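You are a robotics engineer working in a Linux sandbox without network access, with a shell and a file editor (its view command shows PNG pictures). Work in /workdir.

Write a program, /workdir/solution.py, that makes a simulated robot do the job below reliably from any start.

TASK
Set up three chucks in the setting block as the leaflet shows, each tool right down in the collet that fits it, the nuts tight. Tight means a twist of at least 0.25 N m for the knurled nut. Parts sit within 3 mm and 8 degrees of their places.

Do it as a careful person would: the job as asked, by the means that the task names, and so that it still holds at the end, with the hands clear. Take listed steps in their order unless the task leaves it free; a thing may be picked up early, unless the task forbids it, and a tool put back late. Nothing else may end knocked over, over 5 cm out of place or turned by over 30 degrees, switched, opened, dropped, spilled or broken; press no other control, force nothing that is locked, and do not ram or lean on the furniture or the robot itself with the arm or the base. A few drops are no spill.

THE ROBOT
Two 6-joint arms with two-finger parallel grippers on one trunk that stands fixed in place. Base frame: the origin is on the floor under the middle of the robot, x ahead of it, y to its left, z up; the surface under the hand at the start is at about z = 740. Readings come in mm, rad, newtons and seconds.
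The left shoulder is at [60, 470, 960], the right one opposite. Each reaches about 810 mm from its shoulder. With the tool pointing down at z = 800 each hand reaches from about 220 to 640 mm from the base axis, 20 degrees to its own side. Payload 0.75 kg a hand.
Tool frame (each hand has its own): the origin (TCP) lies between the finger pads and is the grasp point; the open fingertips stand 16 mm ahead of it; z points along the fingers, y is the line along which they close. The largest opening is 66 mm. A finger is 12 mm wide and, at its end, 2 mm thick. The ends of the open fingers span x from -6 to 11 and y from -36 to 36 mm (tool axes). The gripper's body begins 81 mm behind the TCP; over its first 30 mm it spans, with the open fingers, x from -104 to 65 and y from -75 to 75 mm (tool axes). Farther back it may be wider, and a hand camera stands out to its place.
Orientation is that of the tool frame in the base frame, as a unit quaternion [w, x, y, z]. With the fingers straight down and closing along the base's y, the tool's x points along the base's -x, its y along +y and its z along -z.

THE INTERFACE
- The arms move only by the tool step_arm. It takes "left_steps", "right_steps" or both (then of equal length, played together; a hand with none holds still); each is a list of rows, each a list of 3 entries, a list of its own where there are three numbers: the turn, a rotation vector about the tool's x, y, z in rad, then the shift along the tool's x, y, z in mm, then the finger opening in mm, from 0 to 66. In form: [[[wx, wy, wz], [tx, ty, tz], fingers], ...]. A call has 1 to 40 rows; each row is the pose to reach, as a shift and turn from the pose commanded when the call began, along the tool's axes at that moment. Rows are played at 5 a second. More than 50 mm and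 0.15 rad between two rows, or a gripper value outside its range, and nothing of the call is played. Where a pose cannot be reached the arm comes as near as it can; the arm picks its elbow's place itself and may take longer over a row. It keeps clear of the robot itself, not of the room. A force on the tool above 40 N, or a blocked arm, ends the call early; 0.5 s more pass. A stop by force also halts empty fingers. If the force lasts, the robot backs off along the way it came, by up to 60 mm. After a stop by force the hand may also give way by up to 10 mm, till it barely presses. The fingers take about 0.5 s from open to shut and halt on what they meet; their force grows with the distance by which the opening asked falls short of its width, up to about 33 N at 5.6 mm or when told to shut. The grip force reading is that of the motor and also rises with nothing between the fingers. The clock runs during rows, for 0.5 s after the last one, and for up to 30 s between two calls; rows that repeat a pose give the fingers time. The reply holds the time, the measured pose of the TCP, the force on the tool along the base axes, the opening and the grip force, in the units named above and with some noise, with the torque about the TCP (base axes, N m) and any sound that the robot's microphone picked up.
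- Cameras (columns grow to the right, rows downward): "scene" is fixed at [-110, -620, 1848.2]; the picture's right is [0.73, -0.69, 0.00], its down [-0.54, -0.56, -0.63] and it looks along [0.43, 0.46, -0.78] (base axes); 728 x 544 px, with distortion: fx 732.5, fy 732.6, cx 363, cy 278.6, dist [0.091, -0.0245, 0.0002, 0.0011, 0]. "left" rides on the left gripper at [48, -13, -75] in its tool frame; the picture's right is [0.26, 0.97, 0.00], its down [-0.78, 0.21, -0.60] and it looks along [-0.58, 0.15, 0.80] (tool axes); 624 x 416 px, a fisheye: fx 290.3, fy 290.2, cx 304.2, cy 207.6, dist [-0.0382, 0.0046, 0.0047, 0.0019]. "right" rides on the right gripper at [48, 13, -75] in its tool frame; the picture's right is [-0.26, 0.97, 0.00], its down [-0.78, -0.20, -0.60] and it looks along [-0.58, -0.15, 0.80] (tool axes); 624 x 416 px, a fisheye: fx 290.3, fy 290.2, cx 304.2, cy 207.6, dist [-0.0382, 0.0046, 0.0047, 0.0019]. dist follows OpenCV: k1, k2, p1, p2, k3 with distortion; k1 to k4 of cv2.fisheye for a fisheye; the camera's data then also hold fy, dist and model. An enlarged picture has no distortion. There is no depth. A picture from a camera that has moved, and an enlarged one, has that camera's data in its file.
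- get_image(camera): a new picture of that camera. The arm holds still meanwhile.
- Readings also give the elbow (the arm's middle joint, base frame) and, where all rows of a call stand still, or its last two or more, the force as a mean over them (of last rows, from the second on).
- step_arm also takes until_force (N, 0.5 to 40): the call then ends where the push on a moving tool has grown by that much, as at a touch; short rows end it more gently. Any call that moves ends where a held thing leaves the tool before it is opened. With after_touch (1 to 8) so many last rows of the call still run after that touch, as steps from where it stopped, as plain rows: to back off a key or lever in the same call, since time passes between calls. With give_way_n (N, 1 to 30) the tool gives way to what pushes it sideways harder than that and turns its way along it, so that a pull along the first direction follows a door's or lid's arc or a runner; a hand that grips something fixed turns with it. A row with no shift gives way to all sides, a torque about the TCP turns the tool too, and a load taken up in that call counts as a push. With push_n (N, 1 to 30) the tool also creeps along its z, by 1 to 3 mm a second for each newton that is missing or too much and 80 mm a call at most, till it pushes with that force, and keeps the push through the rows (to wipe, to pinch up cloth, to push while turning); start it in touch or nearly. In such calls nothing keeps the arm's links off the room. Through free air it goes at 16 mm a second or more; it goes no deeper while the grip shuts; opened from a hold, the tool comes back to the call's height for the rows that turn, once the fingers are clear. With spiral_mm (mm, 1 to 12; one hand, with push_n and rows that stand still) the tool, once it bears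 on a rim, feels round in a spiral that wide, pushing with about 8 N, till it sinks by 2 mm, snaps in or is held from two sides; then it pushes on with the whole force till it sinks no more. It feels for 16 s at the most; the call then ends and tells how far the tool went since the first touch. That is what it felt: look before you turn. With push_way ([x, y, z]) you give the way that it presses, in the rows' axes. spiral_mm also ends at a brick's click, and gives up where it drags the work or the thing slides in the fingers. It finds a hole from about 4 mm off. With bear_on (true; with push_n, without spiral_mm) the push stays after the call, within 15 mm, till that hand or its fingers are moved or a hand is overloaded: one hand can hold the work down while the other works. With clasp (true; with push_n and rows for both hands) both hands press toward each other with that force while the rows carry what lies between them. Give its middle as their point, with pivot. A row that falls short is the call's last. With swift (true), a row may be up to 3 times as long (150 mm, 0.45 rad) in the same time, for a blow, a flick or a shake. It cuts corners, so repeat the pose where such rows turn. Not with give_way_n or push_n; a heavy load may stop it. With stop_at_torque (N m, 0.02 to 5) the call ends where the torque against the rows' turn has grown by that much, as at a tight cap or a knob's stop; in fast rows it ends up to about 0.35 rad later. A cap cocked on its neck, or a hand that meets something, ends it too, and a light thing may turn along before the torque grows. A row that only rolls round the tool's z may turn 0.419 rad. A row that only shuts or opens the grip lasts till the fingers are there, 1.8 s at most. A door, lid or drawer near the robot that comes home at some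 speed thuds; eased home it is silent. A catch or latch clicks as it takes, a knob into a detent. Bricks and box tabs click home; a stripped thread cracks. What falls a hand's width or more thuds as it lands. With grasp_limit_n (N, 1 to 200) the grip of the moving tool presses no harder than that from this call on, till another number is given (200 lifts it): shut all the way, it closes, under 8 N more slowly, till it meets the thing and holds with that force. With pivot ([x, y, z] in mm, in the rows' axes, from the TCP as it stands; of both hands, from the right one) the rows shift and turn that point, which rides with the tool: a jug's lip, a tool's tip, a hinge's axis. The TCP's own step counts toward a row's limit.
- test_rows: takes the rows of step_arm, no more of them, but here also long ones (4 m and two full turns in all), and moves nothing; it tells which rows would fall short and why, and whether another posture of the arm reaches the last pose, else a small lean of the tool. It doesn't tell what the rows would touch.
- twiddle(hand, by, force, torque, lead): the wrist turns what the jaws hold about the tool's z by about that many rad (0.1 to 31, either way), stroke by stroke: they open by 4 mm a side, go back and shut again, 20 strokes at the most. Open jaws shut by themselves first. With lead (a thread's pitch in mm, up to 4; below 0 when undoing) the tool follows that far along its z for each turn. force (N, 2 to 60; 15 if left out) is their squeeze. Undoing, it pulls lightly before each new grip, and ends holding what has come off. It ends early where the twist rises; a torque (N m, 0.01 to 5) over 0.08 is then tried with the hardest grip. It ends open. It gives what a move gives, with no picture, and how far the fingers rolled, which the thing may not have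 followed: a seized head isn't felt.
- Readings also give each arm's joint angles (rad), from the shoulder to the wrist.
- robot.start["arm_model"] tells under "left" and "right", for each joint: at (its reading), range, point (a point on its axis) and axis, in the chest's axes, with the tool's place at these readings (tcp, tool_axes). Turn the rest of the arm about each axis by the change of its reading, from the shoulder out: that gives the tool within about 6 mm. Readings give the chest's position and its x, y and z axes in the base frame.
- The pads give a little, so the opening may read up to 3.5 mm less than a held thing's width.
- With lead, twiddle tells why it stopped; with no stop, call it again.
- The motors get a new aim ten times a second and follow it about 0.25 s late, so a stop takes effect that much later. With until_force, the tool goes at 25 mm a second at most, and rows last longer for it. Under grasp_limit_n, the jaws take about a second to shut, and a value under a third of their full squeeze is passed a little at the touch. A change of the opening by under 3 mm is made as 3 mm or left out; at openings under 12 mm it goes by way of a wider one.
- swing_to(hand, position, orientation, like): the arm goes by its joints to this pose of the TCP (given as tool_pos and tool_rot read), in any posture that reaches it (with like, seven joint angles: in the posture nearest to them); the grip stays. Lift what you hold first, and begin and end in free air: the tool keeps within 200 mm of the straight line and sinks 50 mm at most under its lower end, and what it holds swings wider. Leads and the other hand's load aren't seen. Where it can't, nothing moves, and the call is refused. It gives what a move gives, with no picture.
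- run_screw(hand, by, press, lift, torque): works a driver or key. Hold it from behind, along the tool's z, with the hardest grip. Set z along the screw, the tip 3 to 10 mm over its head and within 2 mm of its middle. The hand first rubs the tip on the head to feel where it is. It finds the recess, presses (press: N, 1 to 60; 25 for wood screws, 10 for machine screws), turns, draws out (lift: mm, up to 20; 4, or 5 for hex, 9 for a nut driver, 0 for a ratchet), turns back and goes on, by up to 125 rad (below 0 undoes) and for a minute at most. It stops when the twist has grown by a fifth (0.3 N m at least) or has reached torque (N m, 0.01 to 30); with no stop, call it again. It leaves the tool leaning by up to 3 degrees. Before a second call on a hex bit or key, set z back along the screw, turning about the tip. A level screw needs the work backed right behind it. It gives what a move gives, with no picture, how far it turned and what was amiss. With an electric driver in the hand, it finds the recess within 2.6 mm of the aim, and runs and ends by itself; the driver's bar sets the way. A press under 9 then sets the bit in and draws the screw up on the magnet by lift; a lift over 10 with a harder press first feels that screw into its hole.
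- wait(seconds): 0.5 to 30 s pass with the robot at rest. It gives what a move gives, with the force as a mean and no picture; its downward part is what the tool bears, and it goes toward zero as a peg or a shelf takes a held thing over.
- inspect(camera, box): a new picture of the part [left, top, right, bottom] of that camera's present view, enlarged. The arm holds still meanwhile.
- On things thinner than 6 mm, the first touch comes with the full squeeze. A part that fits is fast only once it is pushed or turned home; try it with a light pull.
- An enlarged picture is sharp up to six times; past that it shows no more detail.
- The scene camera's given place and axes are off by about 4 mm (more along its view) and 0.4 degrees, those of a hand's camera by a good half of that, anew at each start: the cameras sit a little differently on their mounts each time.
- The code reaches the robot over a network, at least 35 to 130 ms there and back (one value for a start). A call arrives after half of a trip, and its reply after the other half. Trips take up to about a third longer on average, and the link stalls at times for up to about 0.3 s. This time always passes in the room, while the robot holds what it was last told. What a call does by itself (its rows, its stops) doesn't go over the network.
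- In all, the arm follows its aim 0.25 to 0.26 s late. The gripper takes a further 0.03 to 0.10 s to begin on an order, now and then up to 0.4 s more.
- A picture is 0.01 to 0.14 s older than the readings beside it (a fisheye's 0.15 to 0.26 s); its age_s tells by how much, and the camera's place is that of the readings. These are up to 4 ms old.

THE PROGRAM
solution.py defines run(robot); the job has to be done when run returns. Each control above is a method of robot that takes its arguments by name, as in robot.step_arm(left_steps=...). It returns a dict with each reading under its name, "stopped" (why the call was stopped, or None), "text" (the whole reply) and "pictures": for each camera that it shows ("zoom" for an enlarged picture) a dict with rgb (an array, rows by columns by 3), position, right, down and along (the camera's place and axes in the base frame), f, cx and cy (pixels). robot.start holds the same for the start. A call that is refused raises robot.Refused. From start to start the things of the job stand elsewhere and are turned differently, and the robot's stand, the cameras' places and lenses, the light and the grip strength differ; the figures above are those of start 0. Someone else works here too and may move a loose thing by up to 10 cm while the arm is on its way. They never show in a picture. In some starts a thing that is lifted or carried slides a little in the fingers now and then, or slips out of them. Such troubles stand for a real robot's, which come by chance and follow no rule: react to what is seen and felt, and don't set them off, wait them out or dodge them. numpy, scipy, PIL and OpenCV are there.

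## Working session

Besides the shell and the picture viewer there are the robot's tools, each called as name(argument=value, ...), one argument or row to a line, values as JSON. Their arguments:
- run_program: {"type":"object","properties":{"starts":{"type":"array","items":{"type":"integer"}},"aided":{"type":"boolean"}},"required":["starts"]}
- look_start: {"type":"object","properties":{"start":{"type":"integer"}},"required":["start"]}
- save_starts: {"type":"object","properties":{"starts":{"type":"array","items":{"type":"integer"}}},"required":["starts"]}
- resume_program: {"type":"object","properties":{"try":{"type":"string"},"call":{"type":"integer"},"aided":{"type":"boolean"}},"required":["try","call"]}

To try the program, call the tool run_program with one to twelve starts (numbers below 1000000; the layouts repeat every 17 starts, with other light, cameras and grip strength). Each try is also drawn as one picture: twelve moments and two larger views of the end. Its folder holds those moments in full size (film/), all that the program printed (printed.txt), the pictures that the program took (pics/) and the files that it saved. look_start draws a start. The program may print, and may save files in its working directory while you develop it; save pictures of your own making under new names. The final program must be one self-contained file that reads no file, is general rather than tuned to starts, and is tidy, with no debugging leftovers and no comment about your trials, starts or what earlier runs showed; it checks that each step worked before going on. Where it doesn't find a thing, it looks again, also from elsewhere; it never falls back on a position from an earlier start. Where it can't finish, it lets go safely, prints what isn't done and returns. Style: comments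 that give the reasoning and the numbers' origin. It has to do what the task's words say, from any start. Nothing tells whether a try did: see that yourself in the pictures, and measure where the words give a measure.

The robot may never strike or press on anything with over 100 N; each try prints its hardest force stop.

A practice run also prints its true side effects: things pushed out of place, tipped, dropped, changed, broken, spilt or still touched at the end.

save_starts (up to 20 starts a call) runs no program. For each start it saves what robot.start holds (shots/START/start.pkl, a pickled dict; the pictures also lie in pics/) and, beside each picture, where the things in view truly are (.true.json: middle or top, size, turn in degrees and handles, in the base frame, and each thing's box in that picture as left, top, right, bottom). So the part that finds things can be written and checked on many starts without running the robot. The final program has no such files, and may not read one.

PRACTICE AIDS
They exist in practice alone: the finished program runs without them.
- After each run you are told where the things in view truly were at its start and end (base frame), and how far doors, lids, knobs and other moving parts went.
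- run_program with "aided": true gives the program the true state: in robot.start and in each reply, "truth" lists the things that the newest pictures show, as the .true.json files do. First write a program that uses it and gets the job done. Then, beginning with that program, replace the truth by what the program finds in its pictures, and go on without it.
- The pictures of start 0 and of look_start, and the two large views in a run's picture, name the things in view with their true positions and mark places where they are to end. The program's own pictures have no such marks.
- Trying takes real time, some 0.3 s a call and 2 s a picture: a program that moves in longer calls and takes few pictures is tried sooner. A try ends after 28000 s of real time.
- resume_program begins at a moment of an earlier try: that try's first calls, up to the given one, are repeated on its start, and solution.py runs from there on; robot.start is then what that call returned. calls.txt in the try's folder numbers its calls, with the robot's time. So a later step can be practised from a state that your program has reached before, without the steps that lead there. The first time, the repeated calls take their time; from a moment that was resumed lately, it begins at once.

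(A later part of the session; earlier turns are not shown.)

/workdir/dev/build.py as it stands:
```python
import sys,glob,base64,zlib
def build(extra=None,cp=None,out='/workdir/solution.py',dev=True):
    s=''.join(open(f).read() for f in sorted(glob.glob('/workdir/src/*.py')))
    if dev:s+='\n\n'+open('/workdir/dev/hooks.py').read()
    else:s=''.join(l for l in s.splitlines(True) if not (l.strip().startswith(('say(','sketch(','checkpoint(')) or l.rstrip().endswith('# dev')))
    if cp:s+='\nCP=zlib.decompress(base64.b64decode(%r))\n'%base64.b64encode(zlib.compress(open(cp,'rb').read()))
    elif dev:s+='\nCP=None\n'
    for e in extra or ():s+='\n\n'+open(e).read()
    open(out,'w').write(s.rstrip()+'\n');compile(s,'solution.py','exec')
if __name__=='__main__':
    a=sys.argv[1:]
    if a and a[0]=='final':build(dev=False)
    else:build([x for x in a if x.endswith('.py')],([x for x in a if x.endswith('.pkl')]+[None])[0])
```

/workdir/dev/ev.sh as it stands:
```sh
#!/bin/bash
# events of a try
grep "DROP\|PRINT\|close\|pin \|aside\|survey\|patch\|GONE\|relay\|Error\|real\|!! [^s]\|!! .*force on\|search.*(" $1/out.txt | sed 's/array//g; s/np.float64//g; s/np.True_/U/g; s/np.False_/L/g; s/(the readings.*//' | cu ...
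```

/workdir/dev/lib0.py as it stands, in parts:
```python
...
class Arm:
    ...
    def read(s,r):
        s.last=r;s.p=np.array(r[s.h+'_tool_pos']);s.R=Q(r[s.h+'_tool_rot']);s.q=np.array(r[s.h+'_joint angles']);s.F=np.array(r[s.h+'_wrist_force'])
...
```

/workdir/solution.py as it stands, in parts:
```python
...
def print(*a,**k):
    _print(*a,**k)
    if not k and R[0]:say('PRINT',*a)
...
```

run_program(
  starts=[329,346,363,330,331,332,336,343],
)

```text
start 329: the program ran to its end; ended at 1569 s after 575 calls; force stops 0; side effects: none; picture: runs/053_start329/film.png
truly, at the start (base frame, mm): chuck body middle [392.0, 222.0, 773.0], turned -91.0 degrees; small collet middle [315.0, -17.0, 760.0], turned -91.0 degrees; edge finder middle [532.0, -220.0, 790.0], turned -92.0 degrees; chuck body middle [620.0, -104.0, 773.0], turned -65.0 degrees; medium collet middle [329.0, 128.0, 760.0], turned 48.0 degrees; reamer middle [477.0, -218.0, 794.0], turned -92.0 degrees; chuck body middle [631.0, 70.0, 760.0], turned 26.0 degrees; large collet middle [486.0, 62.0, 760.0], turned -178.0 degrees; test bar middle [587.0, -222.0, 788.0], turned -92.0 degrees; knurled nut middle [383.0, -84.0, 752.0], turned 25.0 degrees; knurled nut middle [360.0, -210.0, 752.0], turned 176.0 degrees; knurled nut middle [360.0, -304.0, 752.0], turned -7.0 degrees; locking pin middle [400.0, 316.0, 764.0], turned -90.0 degrees; pin rest middle [400.0, 305.0, 752.0], turned -90.0 degrees; chuck block middle [549.0, 166.0, 755.0], turned -91.0 degrees; tool block middle [532.0, -220.0, 757.0], turned -92.0 degrees
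truly, at the end (base frame, mm): chuck body middle [540.0, 15.0, 783.0], turned 89.0 degrees; small collet middle [315.0, -17.0, 760.0], turned -91.0 degrees; edge finder middle [532.0, -220.0, 790.0], turned -92.0 degrees; chuck body middle [606.0, -24.0, 761.0], turned 122.0 degrees; medium collet middle [329.0, 128.0, 760.0], turned 48.0 degrees; reamer middle [477.0, -218.0, 794.0], turned -92.0 degrees; chuck body middle [540.0, -60.0, 783.0], turned 90.0 degrees; large collet middle [486.0, 62.0, 760.0], turned -178.0 degrees; test bar middle [587.0, -222.0, 788.0], turned -92.0 degrees; knurled nut middle [383.0, -84.0, 752.0], turned 25.0 degrees; knurled nut middle [360.0, -210.0, 752.0], turned 176.0 degrees; knurled nut middle [360.0, -304.0, 752.0], turned -7.0 degrees
T1: the chuck body is not where it was
T1: the chuck body sits otherwise in the fingers than it seemed to
T3: the chuck body slipped out of the fingers
T3: the chuck body slipped out of the fingers
T3: no hand can take the chuck body where it is
T3: no hand can take the chuck body where it is
T3: no hand can take the chuck body where it is
T3: no hand can take the chuck body where it is
Giving up: there is no room for a hand at the chuck body
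Not done - T1: small collet, edge finder, knurled nut, tightening; T2: medium collet, reamer, knurled nut, tightening; T3: chuck body, large collet, test bar, knurled nut, tightening

start 346: the program ran to its end; ended at 500 s after 245 calls; force stops 0; side effects: none; picture: runs/053_start346/film.png
truly, at the start (base frame, mm): chuck body middle [392.0, 222.0, 773.0], turned -91.0 degrees; small collet middle [315.0, -17.0, 760.0], turned -91.0 degrees; edge finder middle [532.0, -220.0, 790.0], turned -92.0 degrees; chuck body middle [620.0, -104.0, 773.0], turned -65.0 degrees; medium collet middle [329.0, 128.0, 760.0], turned 48.0 degrees; reamer middle [477.0, -218.0, 794.0], turned -92.0 degrees; chuck body middle [631.0, 70.0, 760.0], turned 26.0 degrees; large collet middle [486.0, 62.0, 760.0], turned -178.0 degrees; test bar middle [587.0, -222.0, 788.0], turned -92.0 degrees; knurled nut middle [383.0, -84.0, 752.0], turned 25.0 degrees; knurled nut middle [360.0, -210.0, 752.0], turned 176.0 degrees; knurled nut middle [360.0, -304.0, 752.0], turned -7.0 degrees; locking pin middle [400.0, 316.0, 764.0], turned -90.0 degrees; pin rest middle [400.0, 305.0, 752.0], turned -90.0 degrees; chuck block middle [549.0, 166.0, 755.0], turned -91.0 degrees; tool block middle [532.0, -220.0, 757.0], turned -92.0 degrees
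truly, at the end (base frame, mm): chuck body middle [540.0, 15.0, 783.0], turned -90.0 degrees; small collet middle [315.0, -17.0, 760.0], turned -91.0 degrees; edge finder middle [532.0, -220.0, 790.0], turned -92.0 degrees; chuck body middle [540.0, -134.0, 783.0], turned -90.0 degrees; medium collet middle [329.0, 128.0, 760.0], turned 48.0 degrees; reamer middle [477.0, -218.0, 794.0], turned -92.0 degrees; chuck body middle [540.0, -59.0, 783.0], turned 91.0 degrees; large collet middle [486.0, 62.0, 760.0], turned -178.0 degrees; test bar middle [587.0, -222.0, 788.0], turned -92.0 degrees; knurled nut middle [383.0, -84.0, 752.0], turned 25.0 degrees; knurled nut middle [360.0, -210.0, 752.0], turned 176.0 degrees; knurled nut middle [360.0, -304.0, 752.0], turned -7.0 degrees
Giving up: BODIES DONE
Not done - T1: small collet, edge finder, knurled nut, tightening; T2: medium collet, reamer, knurled nut, tightening; T3: large collet, test bar, knurled nut, tightening

start 363: the program ran to its end; ended at 467 s after 244 calls; force stops 0; side effects: none; picture: runs/053_start363/film.png
truly, at the start (base frame, mm): chuck body middle [392.0, 222.0, 773.0], turned -91.0 degrees; small collet middle [315.0, -17.0, 760.0], turned -91.0 degrees; edge finder middle [532.0, -220.0, 790.0], turned -92.0 degrees; chuck body middle [620.0, -104.0, 773.0], turned -65.0 degrees; medium collet middle [329.0, 128.0, 760.0], turned 47.0 degrees; reamer middle [477.0, -218.0, 794.0], turned -92.0 degrees; chuck body middle [631.0, 70.0, 760.0], turned 26.0 degrees; large collet middle [486.0, 62.0, 760.0], turned -178.0 degrees; test bar middle [587.0, -222.0, 788.0], turned -92.0 degrees; knurled nut middle [383.0, -84.0, 752.0], turned 25.0 degrees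; knurled nut middle [360.0, -210.0, 752.0], turned 176.0 degrees; knurled nut middle [360.0, -304.0, 752.0], turned -7.0 degrees; tool block middle [532.0, -220.0, 757.0], turned -92.0 degrees; locking pin middle [400.0, 316.0, 764.0], turned -90.0 degrees; pin rest middle [400.0, 305.0, 752.0], turned -90.0 degrees; letter t type middle [367.0, 431.0, 767.0], turned -90.0 degrees
truly, at the end (base frame, mm): chuck body middle [540.0, 15.0, 783.0], turned -91.0 degrees; small collet middle [315.0, -17.0, 760.0], turned -91.0 degrees; edge finder middle [532.0, -220.0, 790.0], turned -92.0 degrees; chuck body middle [540.0, -135.0, 783.0], turned -90.0 degrees; medium collet middle [329.0, 128.0, 760.0], turned 47.0 degrees; reamer middle [477.0, -218.0, 794.0], turned -92.0 degrees; chuck body middle [540.0, -60.0, 783.0], turned 90.0 degrees; large collet middle [486.0, 62.0, 760.0], turned -178.0 degrees; test bar middle [587.0, -222.0, 788.0], turned -92.0 degrees; knurled nut middle [383.0, -84.0, 752.0], turned 25.0 degrees; knurled nut middle [360.0, -210.0, 752.0], turned 176.0 degrees; knurled nut middle [360.0, -304.0, 752.0], turned -7.0 degrees
T3: the chuck body slipped out of the fingers
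Giving up: BODIES DONE
Not done - T1: small collet, edge finder, knurled nut, tightening; T2: medium collet, reamer, knurled nut, tightening; T3: large collet, test bar, knurled nut, tightening

start 330: the program ran to its end; ended at 703 s after 349 calls; force stops 0; side effects: none; picture: runs/053_start330/film.png
truly, at the start (base frame, mm): chuck body middle [448.0, -21.0, 773.0], turned 3.0 degrees; small collet middle [326.0, 134.0, 760.0], turned -164.0 degrees; edge finder middle [535.0, -253.0, 790.0], turned -113.0 degrees; chuck body middle [482.0, 218.0, 773.0], turned 121.0 degrees; medium collet middle [316.0, 206.0, 760.0], turned 160.0 degrees; reamer middle [484.0, -231.0, 794.0], turned -113.0 degrees; chuck body middle [629.0, 179.0, 773.0], turned -19.0 degrees; large collet middle [365.0, -8.0, 760.0], turned -128.0 degrees; test bar middle [585.0, -275.0, 788.0], turned -113.0 degrees; knurled nut middle [374.0, -109.0, 752.0], turned 2.0 degrees; knurled nut middle [322.0, -179.0, 752.0], turned -179.0 degrees; knurled nut middle [398.0, -233.0, 752.0], turned -72.0 degrees; locking pin middle [400.0, 316.0, 764.0], turned -90.0 degrees; pin rest middle [400.0, 305.0, 752.0], turned -90.0 degrees; letter h type middle [413.0, 431.0, 767.0], turned -90.0 degrees; letter t type middle [367.0, 431.0, 767.0], turned -90.0 degrees
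truly, at the end (base frame, mm): chuck body middle [540.0, -135.0, 783.0], turned -93.0 degrees; small collet middle [322.0, 149.0, 760.0], turned -162.0 degrees; edge finder middle [535.0, -253.0, 790.0], turned -113.0 degrees; chuck body middle [540.0, 15.0, 783.0], turned 89.0 degrees; medium collet middle [316.0, 206.0, 760.0], turned 160.0 degrees; reamer middle [484.0, -231.0, 794.0], turned -113.0 degrees; chuck body middle [540.0, -60.0, 783.0], turned 91.0 degrees; large collet middle [365.0, -8.0, 760.0], turned -128.0 degrees; test bar middle [585.0, -275.0, 788.0], turned -113.0 degrees; knurled nut middle [374.0, -109.0, 752.0], turned 2.0 degrees; knurled nut middle [322.0, -179.0, 752.0], turned -179.0 degrees; knurled nut middle [398.0, -233.0, 752.0], turned -72.0 degrees
T2: the chuck body slipped out of the fingers
T2: the chuck body slipped out of the fingers
Giving up: BODIES DONE
Not done - T1: small collet, edge finder, knurled nut, tightening; T2: medium collet, reamer, knurled nut, tightening; T3: large collet, test bar, knurled nut, tightening

start 331: the program ran to its end; ended at 315 s after 168 calls; force stops 0; side effects: none; picture: runs/053_start331/film.png
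truly, at the start (base frame, mm): chuck body middle [464.0, -141.0, 773.0], turned 165.0 degrees; small collet middle [342.0, 56.0, 760.0], turned 155.0 degrees; edge finder middle [541.0, -230.0, 790.0], turned -72.0 degrees; chuck body middle [625.0, -55.0, 773.0], turned -88.0 degrees; medium collet middle [308.0, 236.0, 760.0], turned -130.0 degrees; reamer middle [489.0, -247.0, 794.0], turned -72.0 degrees; chuck body middle [337.0, 140.0, 773.0], turned -126.0 degrees; large collet middle [372.0, -82.0, 760.0], turned -18.0 degrees; test bar middle [593.0, -213.0, 788.0], turned -72.0 degrees; knurled nut middle [432.0, 7.0, 752.0], turned -151.0 degrees; knurled nut middle [356.0, -161.0, 752.0], turned 147.0 degrees; knurled nut middle [383.0, -300.0, 752.0], turned 146.0 degrees; tool block middle [541.0, -230.0, 757.0], turned -72.0 degrees; locator screw middle [458.0, -425.0, 767.0], turned -90.0 degrees; screw block middle [458.0, -425.0, 754.0], turned -90.0 degrees; locking pin middle [400.0, 316.0, 764.0], turned -90.0 degrees
truly, at the end (base frame, mm): chuck body middle [540.0, -134.0, 783.0], turned 91.0 degrees; small collet middle [342.0, 56.0, 760.0], turned 155.0 degrees; edge finder middle [541.0, -230.0, 790.0], turned -72.0 degrees; chuck body middle [540.0, -59.0, 783.0], turned -90.0 degrees; medium collet middle [308.0, 236.0, 760.0], turned -130.0 degrees; reamer middle [489.0, -247.0, 794.0], turned -72.0 degrees; chuck body middle [540.0, 15.0, 783.0], turned -91.0 degrees; large collet middle [372.0, -82.0, 760.0], turned -18.0 degrees; test bar middle [593.0, -213.0, 788.0], turned -72.0 degrees; knurled nut middle [432.0, 7.0, 752.0], turned -151.0 degrees; knurled nut middle [356.0, -161.0, 752.0], turned 147.0 degrees; knurled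 nut middle [383.0, -300.0, 752.0], turned 146.0 degrees
Giving up: BODIES DONE
Not done - T1: small collet, edge finder, knurled nut, tightening; T2: medium collet, reamer, knurled nut, tightening; T3: large collet, test bar, knurled nut, tightening

start 332: the program ran to its end; ended at 489 s after 274 calls; force stops 0; side effects: none; picture: runs/053_start332/film.png
truly, at the start (base frame, mm): chuck body middle [619.0, -102.0, 773.0], turned -42.0 degrees; small collet middle [315.0, -22.0, 760.0], turned 74.0 degrees; edge finder middle [559.0, -365.0, 790.0], turned -67.0 degrees; chuck body middle [416.0, -204.0, 773.0], turned -122.0 degrees; medium collet middle [347.0, 64.0, 760.0], turned -51.0 degrees; reamer middle [508.0, -386.0, 794.0], turned -67.0 degrees; chuck body middle [452.0, 102.0, 773.0], turned 172.0 degrees; large collet middle [414.0, -114.0, 760.0], turned -110.0 degrees; test bar middle [609.0, -344.0, 788.0], turned -67.0 degrees; knurled nut middle [336.0, -142.0, 752.0], turned 132.0 degrees; knurled nut middle [399.0, -348.0, 752.0], turned 108.0 degrees; knurled nut middle [324.0, -398.0, 752.0], turned -87.0 degrees; locking pin middle [400.0, 216.0, 764.0], turned -90.0 degrees; pin rest middle [400.0, 205.0, 752.0], turned -90.0 degrees; chuck block middle [503.0, 55.0, 755.0], turned -96.0 degrees; letter t type middle [367.0, 331.0, 767.0], turned -90.0 degrees
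truly, at the end (base frame, mm): chuck body middle [540.0, -160.0, 783.0], turned -89.0 degrees; small collet middle [315.0, -22.0, 760.0], turned 74.0 degrees; edge finder middle [559.0, -365.0, 790.0], turned -67.0 degrees; chuck body middle [540.0, -235.0, 783.0], turned 89.0 degrees; medium collet middle [347.0, 64.0, 760.0], turned -51.0 degrees; reamer middle [508.0, -386.0, 794.0], turned -67.0 degrees; chuck body middle [540.0, -85.0, 783.0], turned 89.0 degrees; large collet middle [414.0, -114.0, 760.0], turned -110.0 degrees; test bar middle [609.0, -344.0, 788.0], turned -67.0 degrees; knurled nut middle [336.0, -142.0, 752.0], turned 132.0 degrees; knurled nut middle [399.0, -348.0, 752.0], turned 108.0 degrees; knurled nut middle [324.0, -398.0, 752.0], turned -87.0 degrees
T2: the chuck body slipped out of the fingers
Giving up: BODIES DONE
Not done - T1: small collet, edge finder, knurled nut, tightening; T2: medium collet, reamer, knurled nut, tightening; T3: large collet, test bar, knurled nut, tightening

start 336: the program ran to its end; ended at 334 s after 166 calls; force stops 0; side effects: none; picture: runs/053_start336/film.png
truly, at the start (base frame, mm): chuck body middle [362.0, 194.0, 773.0], turned -77.0 degrees; small collet middle [525.0, 115.0, 760.0], turned -9.0 degrees; edge finder middle [538.0, -233.0, 790.0], turned -102.0 degrees; chuck body middle [570.0, 275.0, 773.0], turned 43.0 degrees; medium collet middle [315.0, 22.0, 760.0], turned 101.0 degrees; reamer middle [484.0, -221.0, 794.0], turned -102.0 degrees; chuck body middle [616.0, -40.0, 773.0], turned 153.0 degrees; large collet middle [393.0, 64.0, 760.0], turned 2.0 degrees; test bar middle [592.0, -244.0, 788.0], turned -102.0 degrees; knurled nut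 middle [395.0, -4.0, 752.0], turned -82.0 degrees; knurled nut middle [366.0, -98.0, 752.0], turned -113.0 degrees; knurled nut middle [374.0, -230.0, 752.0], turned 89.0 degrees; yellow hex key middle [355.0, -785.0, 800.0], turned -90.0 degrees; star knob middle [350.0, -678.0, 751.0], turned -90.0 degrees; spacer sleeve middle [425.0, -645.0, 761.0], turned -90.0 degrees; locking pin middle [400.0, 366.0, 764.0], turned -90.0 degrees
truly, at the end (base frame, mm): chuck body middle [540.0, -10.0, 783.0], turned -89.0 degrees; small collet middle [525.0, 115.0, 760.0], turned -9.0 degrees; edge finder middle [538.0, -233.0, 790.0], turned -102.0 degrees; chuck body middle [540.0, 66.0, 783.0], turned 89.0 degrees; medium collet middle [315.0, 22.0, 760.0], turned 101.0 degrees; reamer middle [484.0, -221.0, 794.0], turned -102.0 degrees; chuck body middle [540.0, -84.0, 783.0], turned 89.0 degrees; large collet middle [393.0, 64.0, 760.0], turned 2.0 degrees; test bar middle [592.0, -244.0, 788.0], turned -102.0 degrees; knurled nut middle [395.0, -4.0, 752.0], turned -82.0 degrees; knurled nut middle [366.0, -98.0, 752.0], turned -113.0 degrees; knurled nut middle [374.0, -230.0, 752.0], turned 89.0 degrees
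Giving up: BODIES DONE
Not done - T1: small collet, edge finder, knurled nut, tightening; T2: medium collet, reamer, knurled nut, tightening; T3: large collet, test bar, knurled nut, tightening

start 343: the program ran to its end; ended at 540 s after 261 calls; force stops 0; side effects: none; picture: runs/053_start343/film.png
truly, at the start (base frame, mm): chuck body middle [405.0, -23.0, 773.0], turned 90.0 degrees; small collet middle [393.0, 135.0, 760.0], turned -159.0 degrees; edge finder middle [504.0, -170.0, 790.0], turned -59.0 degrees; chuck body middle [423.0, 43.0, 773.0], turned -157.0 degrees; medium collet middle [322.0, 160.0, 760.0], turned 94.0 degrees; reamer middle [457.0, -198.0, 794.0], turned -59.0 degrees; chuck body middle [624.0, -51.0, 773.0], turned 43.0 degrees; large collet middle [343.0, 211.0, 760.0], turned 8.0 degrees; test bar middle [551.0, -141.0, 788.0], turned -59.0 degrees; knurled nut middle [304.0, -18.0, 752.0], turned -81.0 degrees; knurled nut middle [363.0, -92.0, 752.0], turned -1.0 degrees; knurled nut middle [337.0, -186.0, 752.0], turned -28.0 degrees; tool block middle [504.0, -170.0, 757.0], turned -59.0 degrees; locator screw middle [458.0, -325.0, 767.0], turned -90.0 degrees; screw block middle [458.0, -325.0, 754.0], turned -90.0 degrees; chuck block middle [525.0, 232.0, 755.0], turned -90.0 degrees
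truly, at the end (base frame, mm): chuck body middle [540.0, 40.0, 783.0], turned 89.0 degrees; small collet middle [393.0, 135.0, 760.0], turned -159.0 degrees; edge finder middle [503.0, -171.0, 790.0], turned -59.0 degrees; chuck body middle [540.0, 115.0, 783.0], turned -91.0 degrees; medium collet middle [322.0, 160.0, 760.0], turned 94.0 degrees; reamer middle [456.0, -199.0, 794.0], turned -59.0 degrees; chuck body middle [540.0, -35.0, 783.0], turned -89.0 degrees; large collet middle [343.0, 211.0, 760.0], turned 8.0 degrees; test bar middle [550.0, -142.0, 788.0], turned -59.0 degrees; knurled nut middle [304.0, -18.0, 752.0], turned -81.0 degrees; knurled nut middle [363.0, -92.0, 752.0], turned -1.0 degrees; knurled nut middle [337.0, -186.0, 752.0], turned -28.0 degrees
T3: the chuck body is not where it was
T3: the chuck body slipped out of the fingers
Giving up: BODIES DONE
Not done - T1: small collet, edge finder, knurled nut, tightening; T2: medium collet, reamer, knurled nut, tightening; T3: large collet, test bar, knurled nut, tightening
```

```bash
cd /workdir && dev/ev.sh runs/053_start329 170 | head -120; for s in 346 363 330 332 343; do echo == $s; grep -E "DROP|^ *[0-9.]* *grasp|Short|short" runs/053_start$s/out.txt | cut -c1-150; done
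```

```text
[51 159] close chuck body [673.86 331.62 772.91] 0 35 115
[53 163] close chuck body [680.03 307.86 772.98] 0 34 129
[56 174] close chuck body [ 685.17 -483.43  772.85] 0 41 118
[58 178] close chuck body [ 681.74 -499.    772.47] 0 32 128
[61 192] close large collet [488.28  62.77 759.85] 0 79 96
[63 216] close chuck body [633.23  72.22 760.04] 74 96 124
[66 223] survey [('chuck bl', 550.0, 165.0), ('tool blo', 534.0, -220.0), ('edge fin', 535.0, -220.0), ('reamer', 480.0, -216.0), ('test bar', 590.0, -221.0), ('knurled '
[68 229] PRINT T1: the chuck body is not where it was
[76 244] close chuck body [ 685.19 -483.39  772.44] 0 42 118
[78 248] close chuck body [ 681.71 -498.63  772.56] 0 32 128
[78 248] patch [331. 213. 765.] 0.65781
[88 278] pin chuck body [328.61 238.45 759.05] 72 319 374
[88 278] survey [('chuck bo', 329.0, 238.0, 'lying')]
[96 317] relay 15.019888695368639 [469.61 225.7  751.8 ] -35.76935172941217 74.0
[125 369] relay 0.610213279840878 [490. 250. 740.] -59.99999999999999 0.0
[155 424] PRINT T1: the chuck body sits otherwise in the fingers than it seemed to
[182 465] relay 0.42713993403179196 [490. 250. 740.] -45.000000000000014 0.0
[238 542] relay 15.017469730176877 [374.3   70.39 751.8 ] -70.20510823923283 74.0
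[264 595] relay 0.49548455727601737 [ 490. -290.  740.] 25.000000000000004 0.0
[372 741] DROP chuck body [ 609.94 -102.7   806.19]
[374 744] PRINT T3: the chuck body slipped out of the fingers
[382 757] close chuck body [521.1   -3.26 813.3 ] 0 34 123
[384 761] close chuck body [526.74  -0.57 813.22] 0 37 128
[386 766] close chuck body [ 685.22 -483.24  772.67] 0 43 118
[388 771] close chuck body [ 662.22 -479.65  773.57] 0 31 129
[388 771] patch [611. -25. 765.] 0.49202695
[397 792] pin chuck body [604.66 -35.96 760.26] 91 202 286
[397 792] survey [('chuck bo', 605.0, -36.0, 'lying')]
[403 832] PRINT T3: the chuck body slipped out of the fingers
[412 850] close chuck body [521.06  -2.97 813.12] 0 31 123
[414 854] close chuck body [525.47  -1.54 813.09] 0 33 128
[417 866] close chuck body [674.32 331.63 771.8 ] 0 37 115
[419 871] close chuck body [680.72 308.92 773.02] 0 34 129
[422 881] close chuck body [ 684.7  -483.13  773.46] 0 38 118
[424 886] close chuck body [ 662.48 -479.71  773.36] 0 34 129
[424 886] patch [619. -19. 765.] 0.5218921
[431 901] pin chuck body [608.23 -23.41 759.78] 91 266 317
[431 901] survey [('chuck bo', 608.0, -23.0, 'lying')]
[431 901] PRINT T3: no hand can take the chuck body where it is
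[438 944] close chuck body [521.08  -3.1  813.56] 0 35 123
[440 947] close chuck body [525.72  -0.85 813.09] 0 29 126
[442 952] close chuck body [523.91 -78.06 813.62] 0 39 110
[444 956] close chuck body [525.04 -72.68 812.73] 0 36 127
[446 961] close chuck body [ 684.77 -483.27  773.5 ] 0 41 118
[448 966] close chuck body [ 681.4  -498.63  773.42] 0 36 128
[448 966] patch [621. -17. 765.] 0.51747423
[455 981] pin chuck body [608.11 -23.26 759.77] 91 269 319
[455 981] survey [('chuck bo', 608.0, -23.0, 'lying')]
[455 981] PRINT T3: no hand can take the chuck body where it is
[462 1024] close chuck body [522.53  -3.23 812.42] 0 40 123
[464 1027] close chuck body [525.58  -1.25 813.08] 0 34 127
[466 1033] close chuck body [ 684.64 -483.33  773.37] 0 44 117
[468 1037] close chuck body [ 681.37 -498.68  773.58] 0 34 128
[468 1037] patch [621. -19. 765.] 0.52175057
[475 1053] pin chuck body [607.63 -23.51 760.23] 91 262 316
[475 1053] survey [('chuck bo', 608.0, -24.0, 'lying')]
[475 1053] PRINT T3: no hand can take the chuck body where it is
[482 1095] close chuck body [521.14  -2.98 813.56] 0 32 123
[484 1099] close chuck body [526.35  -0.54 813.43] 0 37 127
[487 1112] close chuck body [673.68 331.83 773.14] 0 34 115
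[489 1116] close chuck body [680.16 308.83 773.07] 0 34 129
[492 1127] close chuck body [ 684.79 -483.75  773.07] 0 40 121
[494 1131] close chuck body [ 681.53 -498.56  772.71] 0 31 128
[494 1131] patch [621. -17. 765.] 0.5247143
[501 1147] pin chuck body [608.53 -22.68 759.17] 91 271 319
[501 1147] patch [585. -59. 765.] 0.48805207
[507 1186] pin chuck body [608.38 -22.66 759.06] 92 271 351
[507 1186] survey [('chuck bo', 608.0, -23.0, 'lying')]
[507 1186] PRINT T3: no hand can take the chuck body where it is
[514 1230] close chuck body [521.64  -2.66 813.33] 0 33 123
[516 1234] close chuck body [525.17  -2.06 813.48] 0 36 126
[519 1246] close chuck body [673.79 330.95 773.07] 0 41 118
[521 1251] close chuck body [678.23 307.47 772.77] 0 36 130
[524 1262] close chuck body [ 685.05 -483.2   773.09] 0 43 118
[526 1266] close chuck body [ 681.74 -498.74  773.25] 0 39 128
[526 1266] patch [621. -17. 765.] 0.5185449
[533 1282] pin chuck body [608.01 -23.35 759.63] 91 266 317
[533 1282] patch [587. -59. 765.] 0.48693576
[539 1321] pin chuck body [608.58 -22.31 758.92] 90 292 349
[539 1321] patch [397. 247. 765.] 0.48693576
[548 1383] pin chuck body [391.57 262.64 758.53] 91 76 370
[548 1383] patch [631. 109. 765.] 0.10596848
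[556 1432] pin chuck body [693.34  99.39 778.92] 128 87 336
[556 1432] patch [523. -39. 765.] 0.057960693
[565 1487] pin chuck body [503.93 -71.5  804.57] 113 104 355
[573 1533] pin chuck body [608.28 -23.09 759.68] 91 243 298
[573 1533] survey [('chuck bo', 608.0, -23.0, 'lying')]
[573 1533] PRINT Giving up: there is no room for a hand at the chuck body
[575 1569] PRINT Not done - T1: small collet, edge finder, knurled nut, tightening; T2: medium collet, reamer, knurled nut, tightening; T3: chuck body, large collet, test
[575 1569] real 2196.653372526169
== 346
== 363
[195 405] DROP chuck body [ 610.92 -104.45  801.62]
== 330
[109 237] DROP chuck body [610.55 137.37 804.06]
== 332
[109 228] DROP chuck body [ 609.91 -114.9   787.3 ]
== 343
[143 300] DROP chuck body [ 602.04 -108.91  791.22]
```

View /workdir/runs/053_start329/film.png

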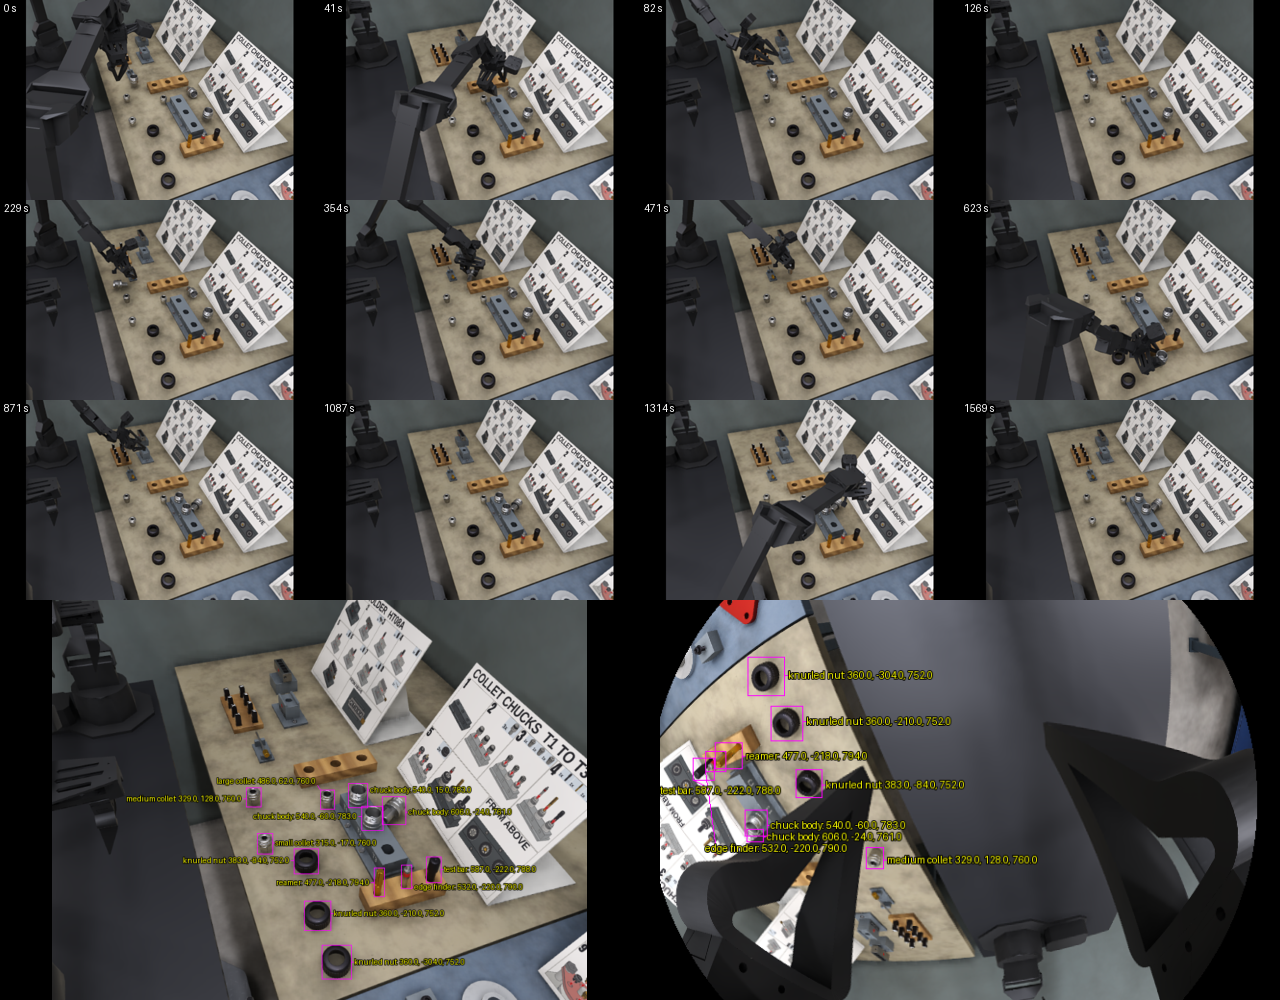

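```bash
cd /workdir && for s in 329 363 330 332 343; do echo == $s; grep -E "DROP|\] grasp|Short|short|PRINT|relay|survey" runs/053_start$s/out.txt | cut -c1-130 | awk '/DROP/{f=1} f' | head -24; done
```

```text
== 329
[372 741] DROP chuck body [ 609.94 -102.7   806.19]
[374 744] PRINT T3: the chuck body slipped out of the fingers
[397 792] survey [('chuck bo', 605.0, -36.0, 'lying')]
[397 792] grasp chuck body [604.66 -35.96 760.26] right cost inf tilt 20 46 0 8
[397 792] grasp chuck body [604.66 -35.96 760.26] right cost 4.6 tilt 130 37 45 22.0
[403 832] PRINT T3: the chuck body slipped out of the fingers
[431 901] survey [('chuck bo', 608.0, -23.0, 'lying')]
[431 901] grasp chuck body [608.23 -23.41 759.78] right cost inf tilt 20 46 0 8
[431 901] grasp chuck body [608.23 -23.41 759.78] right cost inf tilt 0 8 -45 8
[431 901] PRINT T3: no hand can take the chuck body where it is
[455 981] survey [('chuck bo', 608.0, -23.0, 'lying')]
[455 981] grasp chuck body [608.11 -23.26 759.77] right cost inf tilt 20 46 0 8
[455 981] grasp chuck body [608.11 -23.26 759.77] right cost inf tilt 0 8 -45 8
[455 981] PRINT T3: no hand can take the chuck body where it is
[475 1053] survey [('chuck bo', 608.0, -24.0, 'lying')]
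[475 1053] grasp chuck body [607.63 -23.51 760.23] right cost inf tilt 20 46 0 8
[475 1053] grasp chuck body [607.63 -23.51 760.23] right cost inf tilt 0 8 -45 8
[475 1053] PRINT T3: no hand can take the chuck body where it is
[507 1186] survey [('chuck bo', 608.0, -23.0, 'lying')]
[507 1186] grasp chuck body [608.38 -22.66 759.06] right cost inf tilt 20 46 0 8
[507 1186] grasp chuck body [608.38 -22.66 759.06] right cost inf tilt 0 8 -45 8
[507 1186] PRINT T3: no hand can take the chuck body where it is
[573 1533] survey [('chuck bo', 608.0, -23.0, 'lying')]
[573 1533] grasp chuck body [608.28 -23.09 759.68] right cost inf tilt 20 46 0 8
== 363
[195 405] DROP chuck body [ 610.92 -104.45  801.62]
[197 407] PRINT T3: the chuck body slipped out of the fingers
[205 421] survey [('reamer', 479.0, -216.0), ('chuck bo', 608.0, -107.0)]
[205 421] grasp chuck body [ 608.26 -107.38  773.  ] right cost 0.5 tilt 35 49 0 4
[207 423] grasp chuck body [ 608.97 -106.66  772.68] right cost 0.6 tilt 30 49 0 4
[242 459] PRINT Giving up: BODIES DONE
[244 467] PRINT Not done - T1: small collet, edge finder, knurled nut, tightening; T2: medium collet, reamer, knurled nut, tighten
== 330
[109 237] DROP chuck body [610.55 137.37 804.06]
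[111 239] PRINT T2: the chuck body slipped out of the fingers
[138 307] survey [('chuck bl', 518.0, 126.0), ('medium c', 316.0, 199.0), ('chuck bo', 644.0, 188.0, 'lying')]
[138 307] grasp chuck body [643.76 187.68 758.8 ] left cost 9.2 tilt 105 46 0 8
[147 348] relay 15.01847828065868 [302.53  34.14 751.8 ] 25.25183233029931 74.0
[162 376] grasp chuck body [331.45  47.81 760.89] left cost 0.2 tilt 50 46 0 8
[173 388] relay 0.4095051553716321 [330.  50. 740.] 0.0 0.0
[188 416] grasp chuck body [331.43  49.62 773.  ] right cost 0.4 tilt 30 49 0 4
[198 434] PRINT T2: the chuck body slipped out of the fingers
[237 514] survey [('medium c', 316.0, 200.0), ('small co', 323.0, 144.0), ('chuck bo', 354.0, 92.0, 'lying')]
[237 514] grasp chuck body [353.73  92.4  758.97] left cost 2.0 tilt 55 46 0 8
[245 558] relay 0.545234055816914 [330.  50. 740.] 170.0 0.0
[260 596] grasp chuck body [330.74  48.43 773.  ] right cost 0.4 tilt 30 49 0 4
[292 636] grasp chuck body [445.01 -27.68 773.  ] right cost 0.4 tilt 20 49 0 4
[347 695] PRINT Giving up: BODIES DONE
[349 703] PRINT Not done - T1: small collet, edge finder, knurled nut, tightening; T2: medium collet, reamer, knurled nut, tighten
== 332
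[109 228] DROP chuck body [ 609.91 -114.9   787.3 ]
[111 230] PRINT T2: the chuck body slipped out of the fingers
[139 277] survey [('medium c', 348.0, 61.0), ('chuck bo', 666.0, -92.0, 'lying')]
[139 277] grasp chuck body [665.62 -91.85 759.24] right cost 13.8 tilt 105 46 0 8
[148 318] relay 15.023271175750546 [ 344.49 -321.24  751.8 ] -5.193030909904537 74.0
[163 346] grasp chuck body [ 353.48 -286.2   760.89] right cost 0.2 tilt 55 46 0 8
[174 360] relay 0.5040219516292637 [370. -70. 740.] 0.0 0.0
[189 386] grasp chuck body [371.13 -68.56 773.  ] right cost 0.4 tilt 20 49 0 4
[239 439] grasp chuck body [ 414.69 -207.8   773.  ] right cost 0.4 tilt 20 49 0 4
[272 482] PRINT Giving up: BODIES DONE
[274 489] PRINT Not done - T1: small collet, edge finder, knurled nut, tightening; T2: medium collet, reamer, knurled nut, tighten
== 343
[143 300] DROP chuck body [ 602.04 -108.91  791.22]
[145 302] PRINT T3: the chuck body slipped out of the fingers
[168 358] survey [('reamer', 453.0, -200.0), ('chuck bo', 644.0, -142.0, 'lying')]
[168 358] grasp chuck body [ 644.07 -142.07  758.44] right cost 12.0 tilt 85 46 0 8
[177 401] relay 15.109441836359482 [381.79 -40.64 751.8 ] -8.132283737692989 74.0
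[195 433] grasp chuck body [390.78  -9.75 760.89] left cost 0.2 tilt 50 46 0 8
[204 451] relay 0.5516229355286438 [390. -10. 740.] -149.99999999999997 0.0
[215 476] grasp chuck body [392.14 -12.23 773.  ] right cost 0.5 tilt 35 49 0 4
[259 530] PRINT Giving up: BODIES DONE
[261 540] PRINT Not done - T1: small collet, edge finder, knurled nut, tightening; T2: medium collet, reamer, knurled nut, tighten
```

```bash
cd /workdir && awk '/^\[39[7-9]|^\[40[0-4]/' runs/053_start329/out.txt | cut -c1-220; grep -n "def dislodge" -A48 src/i_work.py
```

```text
[397 792] pin chuck body [604.66 -35.96 760.26] 91 202 286
[397 792] bores []
[397 792] survey [('chuck bo', 605.0, -36.0, 'lying')]
[397 792] grasp chuck body [604.66 -35.96 760.26] right cost inf tilt 20 46 0 8
[397 792] grasp chuck body [604.66 -35.96 760.26] right cost 4.6 tilt 130 37 45 22.0
[399 824] locate chuck body [ 1.27  0.52 -1.03] 75 112
[399 824] yaw1 -21 0.357
[399 824] yaw -21 0.357 0.289
[401 827] locate chuck body [0.47 0.4  0.26] 26 30
[401 827] yaw1 0 0.237
[401 827] yaw 0 0.594 0.464
[402 830] gap 33.2 31.6
[403 832] !! stopped in row 3 (right hand): the held thing left the tool; the commanded pose is now the measured one None
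[403 832] PRINT T3: the chuck body slipped out of the fingers
115:    def dislodge(self, part):
116-        """Take a cramped part by any hold that there is room for, and bring it into the open."""
117-        _, hold = min(makeshift_holds(part.shape), key=lambda h: h[0] + self.best_grasp(part, h[1])[0])
118-        self.put_aside(self.grab(part, hold))
119-
120-    def put_aside(self, arm):
121-        """Leave the held part on a free spot, leaning as it does."""
122-        part, hold = arm.held, arm.hold
123-        part.pose = arm.held_pose
124-        grounded = shifted(part.pose, -np.r_[part.middle[:2], part.points[:, 2].min()])
125-        spots = np.reshape(self.free_spots(part.shape.height / 2 + 30, [arm]), (-1, 1, 3))
126-        poses = frame(spin(2, Hold.HEADINGS), spots + np.zeros((len(Hold.HEADINGS), 3))).reshape(-1, 4, 4) @ grounded
127-        cost = self.bench.awkwardness(arm.side, arm.holding_at(poses), hold.opening, BY_FEEL.depth + 30)
128-        if not np.isfinite(cost).any():
129-            raise Trouble("no free spot for the " + part.shape.name)
130-        arm.leave()
131-        part.home = poses[cost.argmin()]
132-        say("aside", hold.z, hold.roll, cost.min(), part.home[:3, 3])
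133-        self.set_down(arm, part.home, BY_FEEL)
134-
135-    def best_turn(self, arm, goal, rise):
136-        """The cost of the goal for the held part, and the goal turned about its axis as suits the hand."""
137-        part = arm.held
138-        goals = goal @ frame(spin(2, np.array([0, np.pi]) if part.shape is BODY else Hold.HEADINGS))
139-        cost = self.bench.awkwardness(arm.side, arm.holding_at(goals), HOLDS[part.shape].opening, rise)
140-        return cost.min(), goals[cost.argmin()]
141-
142-    def free_spots(self, radius, arms):
143-        """A few bare spots on the bench, apart from each other, that suit the arms."""
144-        spots = np.c_[grid(320, 20, np.eye(2)) + (400, 0), np.full(1024, TABLE)]
145-        # The bench reaches at least as far forward as anything has stood on it.
146-        front = min(thing.middle[0] for thing in self.first_things)
147-        spots = spots[(spots[:, 0] > max(270, front + 15)) & (spots[:, 0] < 500)]
148-        disc = grid(radius, 9)[length(grid(radius, 9)) < radius + 3]
149-        spots = spots[self.bench.clearance(frame(p=spots + 10 * UP), disc) > 5]
150-        # Both hands are most at ease some 480 mm from their shoulders.
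151-        order = sum((length((spots - SHOULDER[arm.side])[:, :2]) - 480) ** 2 for arm in arms)
152-        found = []
153-        while len(found) < 6 and np.isfinite(order).any():
154-            found.append(spots[order.argmin()])
155-            order[length(spots - found[-1]) < 55] = np.inf
156-        return found
157-
158-    def relay(self, arm, goal, rise):
159-        """Set the held part on a free spot from which a better grasp leads to the goal."""
160-        part, bench = arm.held, self.bench
161-        hold, lying = HOLDS[part.shape], LYING_HOLDS[part.shape]
162-        there = {a: self.goal_costs(a, part, hold, goal, rise) for a in self.arms}
163-        taker, found = min(self.arms, key=lambda a: there[a].min()), []
```

```bash
cd /workdir && python3 - <<'E'
import re
p='src/f_plan.py'
s=open(p).read()
print(repr(s[-80:]))
E
python3 dev/build.py final && python3 dev/lint.py; wc -l solution.py; rm -rf /tmp/src_ctx14a; cp -r src /tmp/src_ctx14a; cp solution.py /tmp/solution_ctx14a.py; diff /tmp/solution_run050.py solution.py
```

```text
'll * DEG, 9))\n                    for roll in (-90, 90) if shape.height < 50]\n\n\n'
unused arg edges eye
undefined []
2457 lines
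['                # The flats have under 2 degrees of play, so after a miss they are tried to either side.']
2456 solution.py
441,442c441,442
< # The joints' ranges, less room for offsets and sag. The elbow (straight at
< # 0.2) and the wrist's pitch (straight at 0) also stay off their singular places.
---
> # The joints' ranges, less room for offsets and sag; the shoulder needs little, as it sags toward its
> # end. The elbow (straight at 0.2) and the wrist's pitch (straight at 0) stay off their singular places.
444c444
< JOINT_HIGH = np.array([2.9, 1.17, 2.95, 2.9, 2.08, 2.9])
---
> JOINT_HIGH = np.array([2.9, 1.2, 2.95, 2.9, 2.08, 2.9])
1510,1512c1510,1515
<     holds = [(abs(z - shape.height / 2) / 15 + abs(skew) / 8,
<               Hold(z, max(ahead, 19.5 - width / 2), width, 40, (0, 180), skew * DEG, 9 + abs(skew) / 3))
<              for z, width in WAISTS[shape] for skew in range(-45, 46, 15)]
---
>     # At the end of an arm's reach the very fingertips have to do: just past the part's axis, or
>     # even short of it, on flanks that slope by 17 degrees, which is still within the pads' friction.
>     holds = [(abs(z - shape.height / 2) / 15 + abs(skew) / 8 + risk,
>               Hold(z, depth, width, 40, (0, 180), skew * DEG, 9 + abs(skew) / 3))
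>              for z, width in WAISTS[shape] for skew in range(-45, 46, 15)
>              for risk, depth in ((0, max(ahead, 19.5 - width / 2)), (2.5, 15), (7, 16 + width / 7))]
1515a1519
> 
2026,2028c2030,2033
<             # A body's flats show only from near by, and they may call for another grasp.
<             pose = part.pose if part.yaw_known else turned_like(part.pose, planned)
<             if part.yaw_known <= known and length(difference(pose, planned)[3:]) < 0.2:
---
>             # A standing body's flats show only from near by, and they may call for another grasp.
>             by_flats = part.yaw_known and hold is HOLDS[BODY]
>             pose = part.pose if by_flats else turned_like(part.pose, planned)
>             if by_flats <= known and length(difference(pose, planned)[3:]) < 0.2:
2297c2302
<         """A cramped part first waits for others like it, which may be what is in the way; then it is moved."""
---
>         """A cramped part first waits for like ones near by, which may be what is in the way; then it is moved."""
2303c2308
<             if times or len(self.spares(part.shape)) == 1:
---
>             if times or sum(length(t.middle - part.middle) < 130 for t in self.spares(part.shape)) == 1:
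```

```bash
cd /workdir && python3 - <<'E'
p='src/f_plan.py'
s=open(p).read()
s=s.rstrip('\n')+'\n'
open(p,'w').write(s)
E
tail -c 100 /tmp/src_ctx13a/f_plan.py | od -c | tail -3; head -c 80 src/g_calibrate.py | od -c | head -3; python3 dev/build.py final && python3 dev/lint.py; diff /tmp/solution_run050.py solution.py | grep -c . ; sed -n 1514,1524p solution.py
```

```text
0000120   s   h   a   p   e   .   h   e   i   g   h   t       <       5
0000140   0   ]  \n  \n
0000144
0000000   #       -   -   -   -   -   -   -   -   -   -   -   -   -   -
0000020   -   -   -   -   -   -   -   -   -   -   -   -   -   -   -   -
*
unused arg edges eye
undefined []
2455 lines
['                # The flats have under 2 degrees of play, so after a miss they are tried to either side.']
40
             for z, width in WAISTS[shape] for skew in range(-45, 46, 15)
             for risk, depth in ((0, max(ahead, 19.5 - width / 2)), (2.5, 15), (7, 16 + width / 7))]
    return holds + [(0, Hold(shape.height / 2, ahead, shape.height, 40, (90, 90), roll * DEG, 9))
                    for roll in (-90, 90) if shape.height < 50]
# --------------------------------------------------------------- calibration

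# Standard deviations of Arm.error: joint offsets, then the camera's seat (shift, turn).
ARM_DOUBT = np.r_[0.015, 0.015, 0.02, 0.04, 0.04, 0.04, 2, 2, 2, 0.004, 0.004, 0.004]


def view_joints(arm, bench, point, count, distances=(220, 270, 340), hiding=None):
```

```bash
cd /workdir && python3 - <<'E'
p='src/f_plan.py'
s=open(p).read()
open(p,'w').write(s+'\n')
E
python3 dev/build.py final && python3 dev/lint.py; grep -n -B3 "^# ------" solution.py | cut -c1-90; rm -rf /tmp/src_ctx14a; cp -r src /tmp/src_ctx14a; cp solution.py /tmp/solution_ctx14a.py
```

```text
unused arg edges eye
undefined []
2456 lines
['                # The flats have under 2 degrees of play, so after a miss they are tried to either side.']
37-    """Trying again would not help."""
38-
39-
40:# ------------------------------------------------------------------ geometry
--
119-    return spin(2, heading) @ spin(1, -np.asarray(tilt)) @ np.diag([-1.0, 1.0, -1.0])
120-
121-
122:# -------------------------------------------------------------------- shapes
--
429-        return np.concatenate(found)
430-
431-
432:# ----------------------------------------------------------------------- arm
--
733-            self.rise(920 - self.pose[2, 3])
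734-
735-
736:# --------------------------------------------------------------------- sight
--
1074-    return Picture({"rgb": canvas, "f": focal, "cx": -low[0], "cy": -low[1]}, whole.p
1075-
1076-
1077:# -------------------------------------------------------------------- survey
--
1354-        return np.minimum(np.maximum(beside, above), super().distance(P))
1355-
1356-
1357:# ------------------------------------------------------------------ planning
--
1516-    return holds + [(0, Hold(shape.height / 2, ahead, shape.height, 40, (90, 90), rol
1517-                    for roll in (-90, 90) if shape.height < 50]
1518-
1519:# --------------------------------------------------------------- calibration
--
1608-    adjust(arms, block, guess, sightings)
1609-
1610-
1611:# ------------------------------------------------------------------- the work
```

```bash
cd /workdir && echo >> src/f_plan.py && grep -n "^# -----.* the work" src/*.py && sed -i 's/^# ------------------------------------------------------------------- the work/# ------------------------------------------------------------------ the work/' src/*.py && python3 dev/build.py final && python3 dev/lint.py; grep -n -B2 "^# ------" solution.py | cut -c1-90 | tail -12; rm -rf /tmp/src_ctx14a; cp -r src /tmp/src_ctx14a; cp solution.py /tmp/solution_ctx14a.py; md5sum solution.py
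```

```text
src/h_job.py:1:# ------------------------------------------------------------------- the work
unused arg edges eye
undefined []
2457 lines
['                # The flats have under 2 degrees of play, so after a miss they are tried to either side.']
--
1355-
1356-
1357:# ------------------------------------------------------------------ planning
--
1518-
1519-
1520:# --------------------------------------------------------------- calibration
--
1610-
1611-
1612:# ------------------------------------------------------------------ the work
f7f6c9e6f42515c034bbd0af011ce623  solution.py
```

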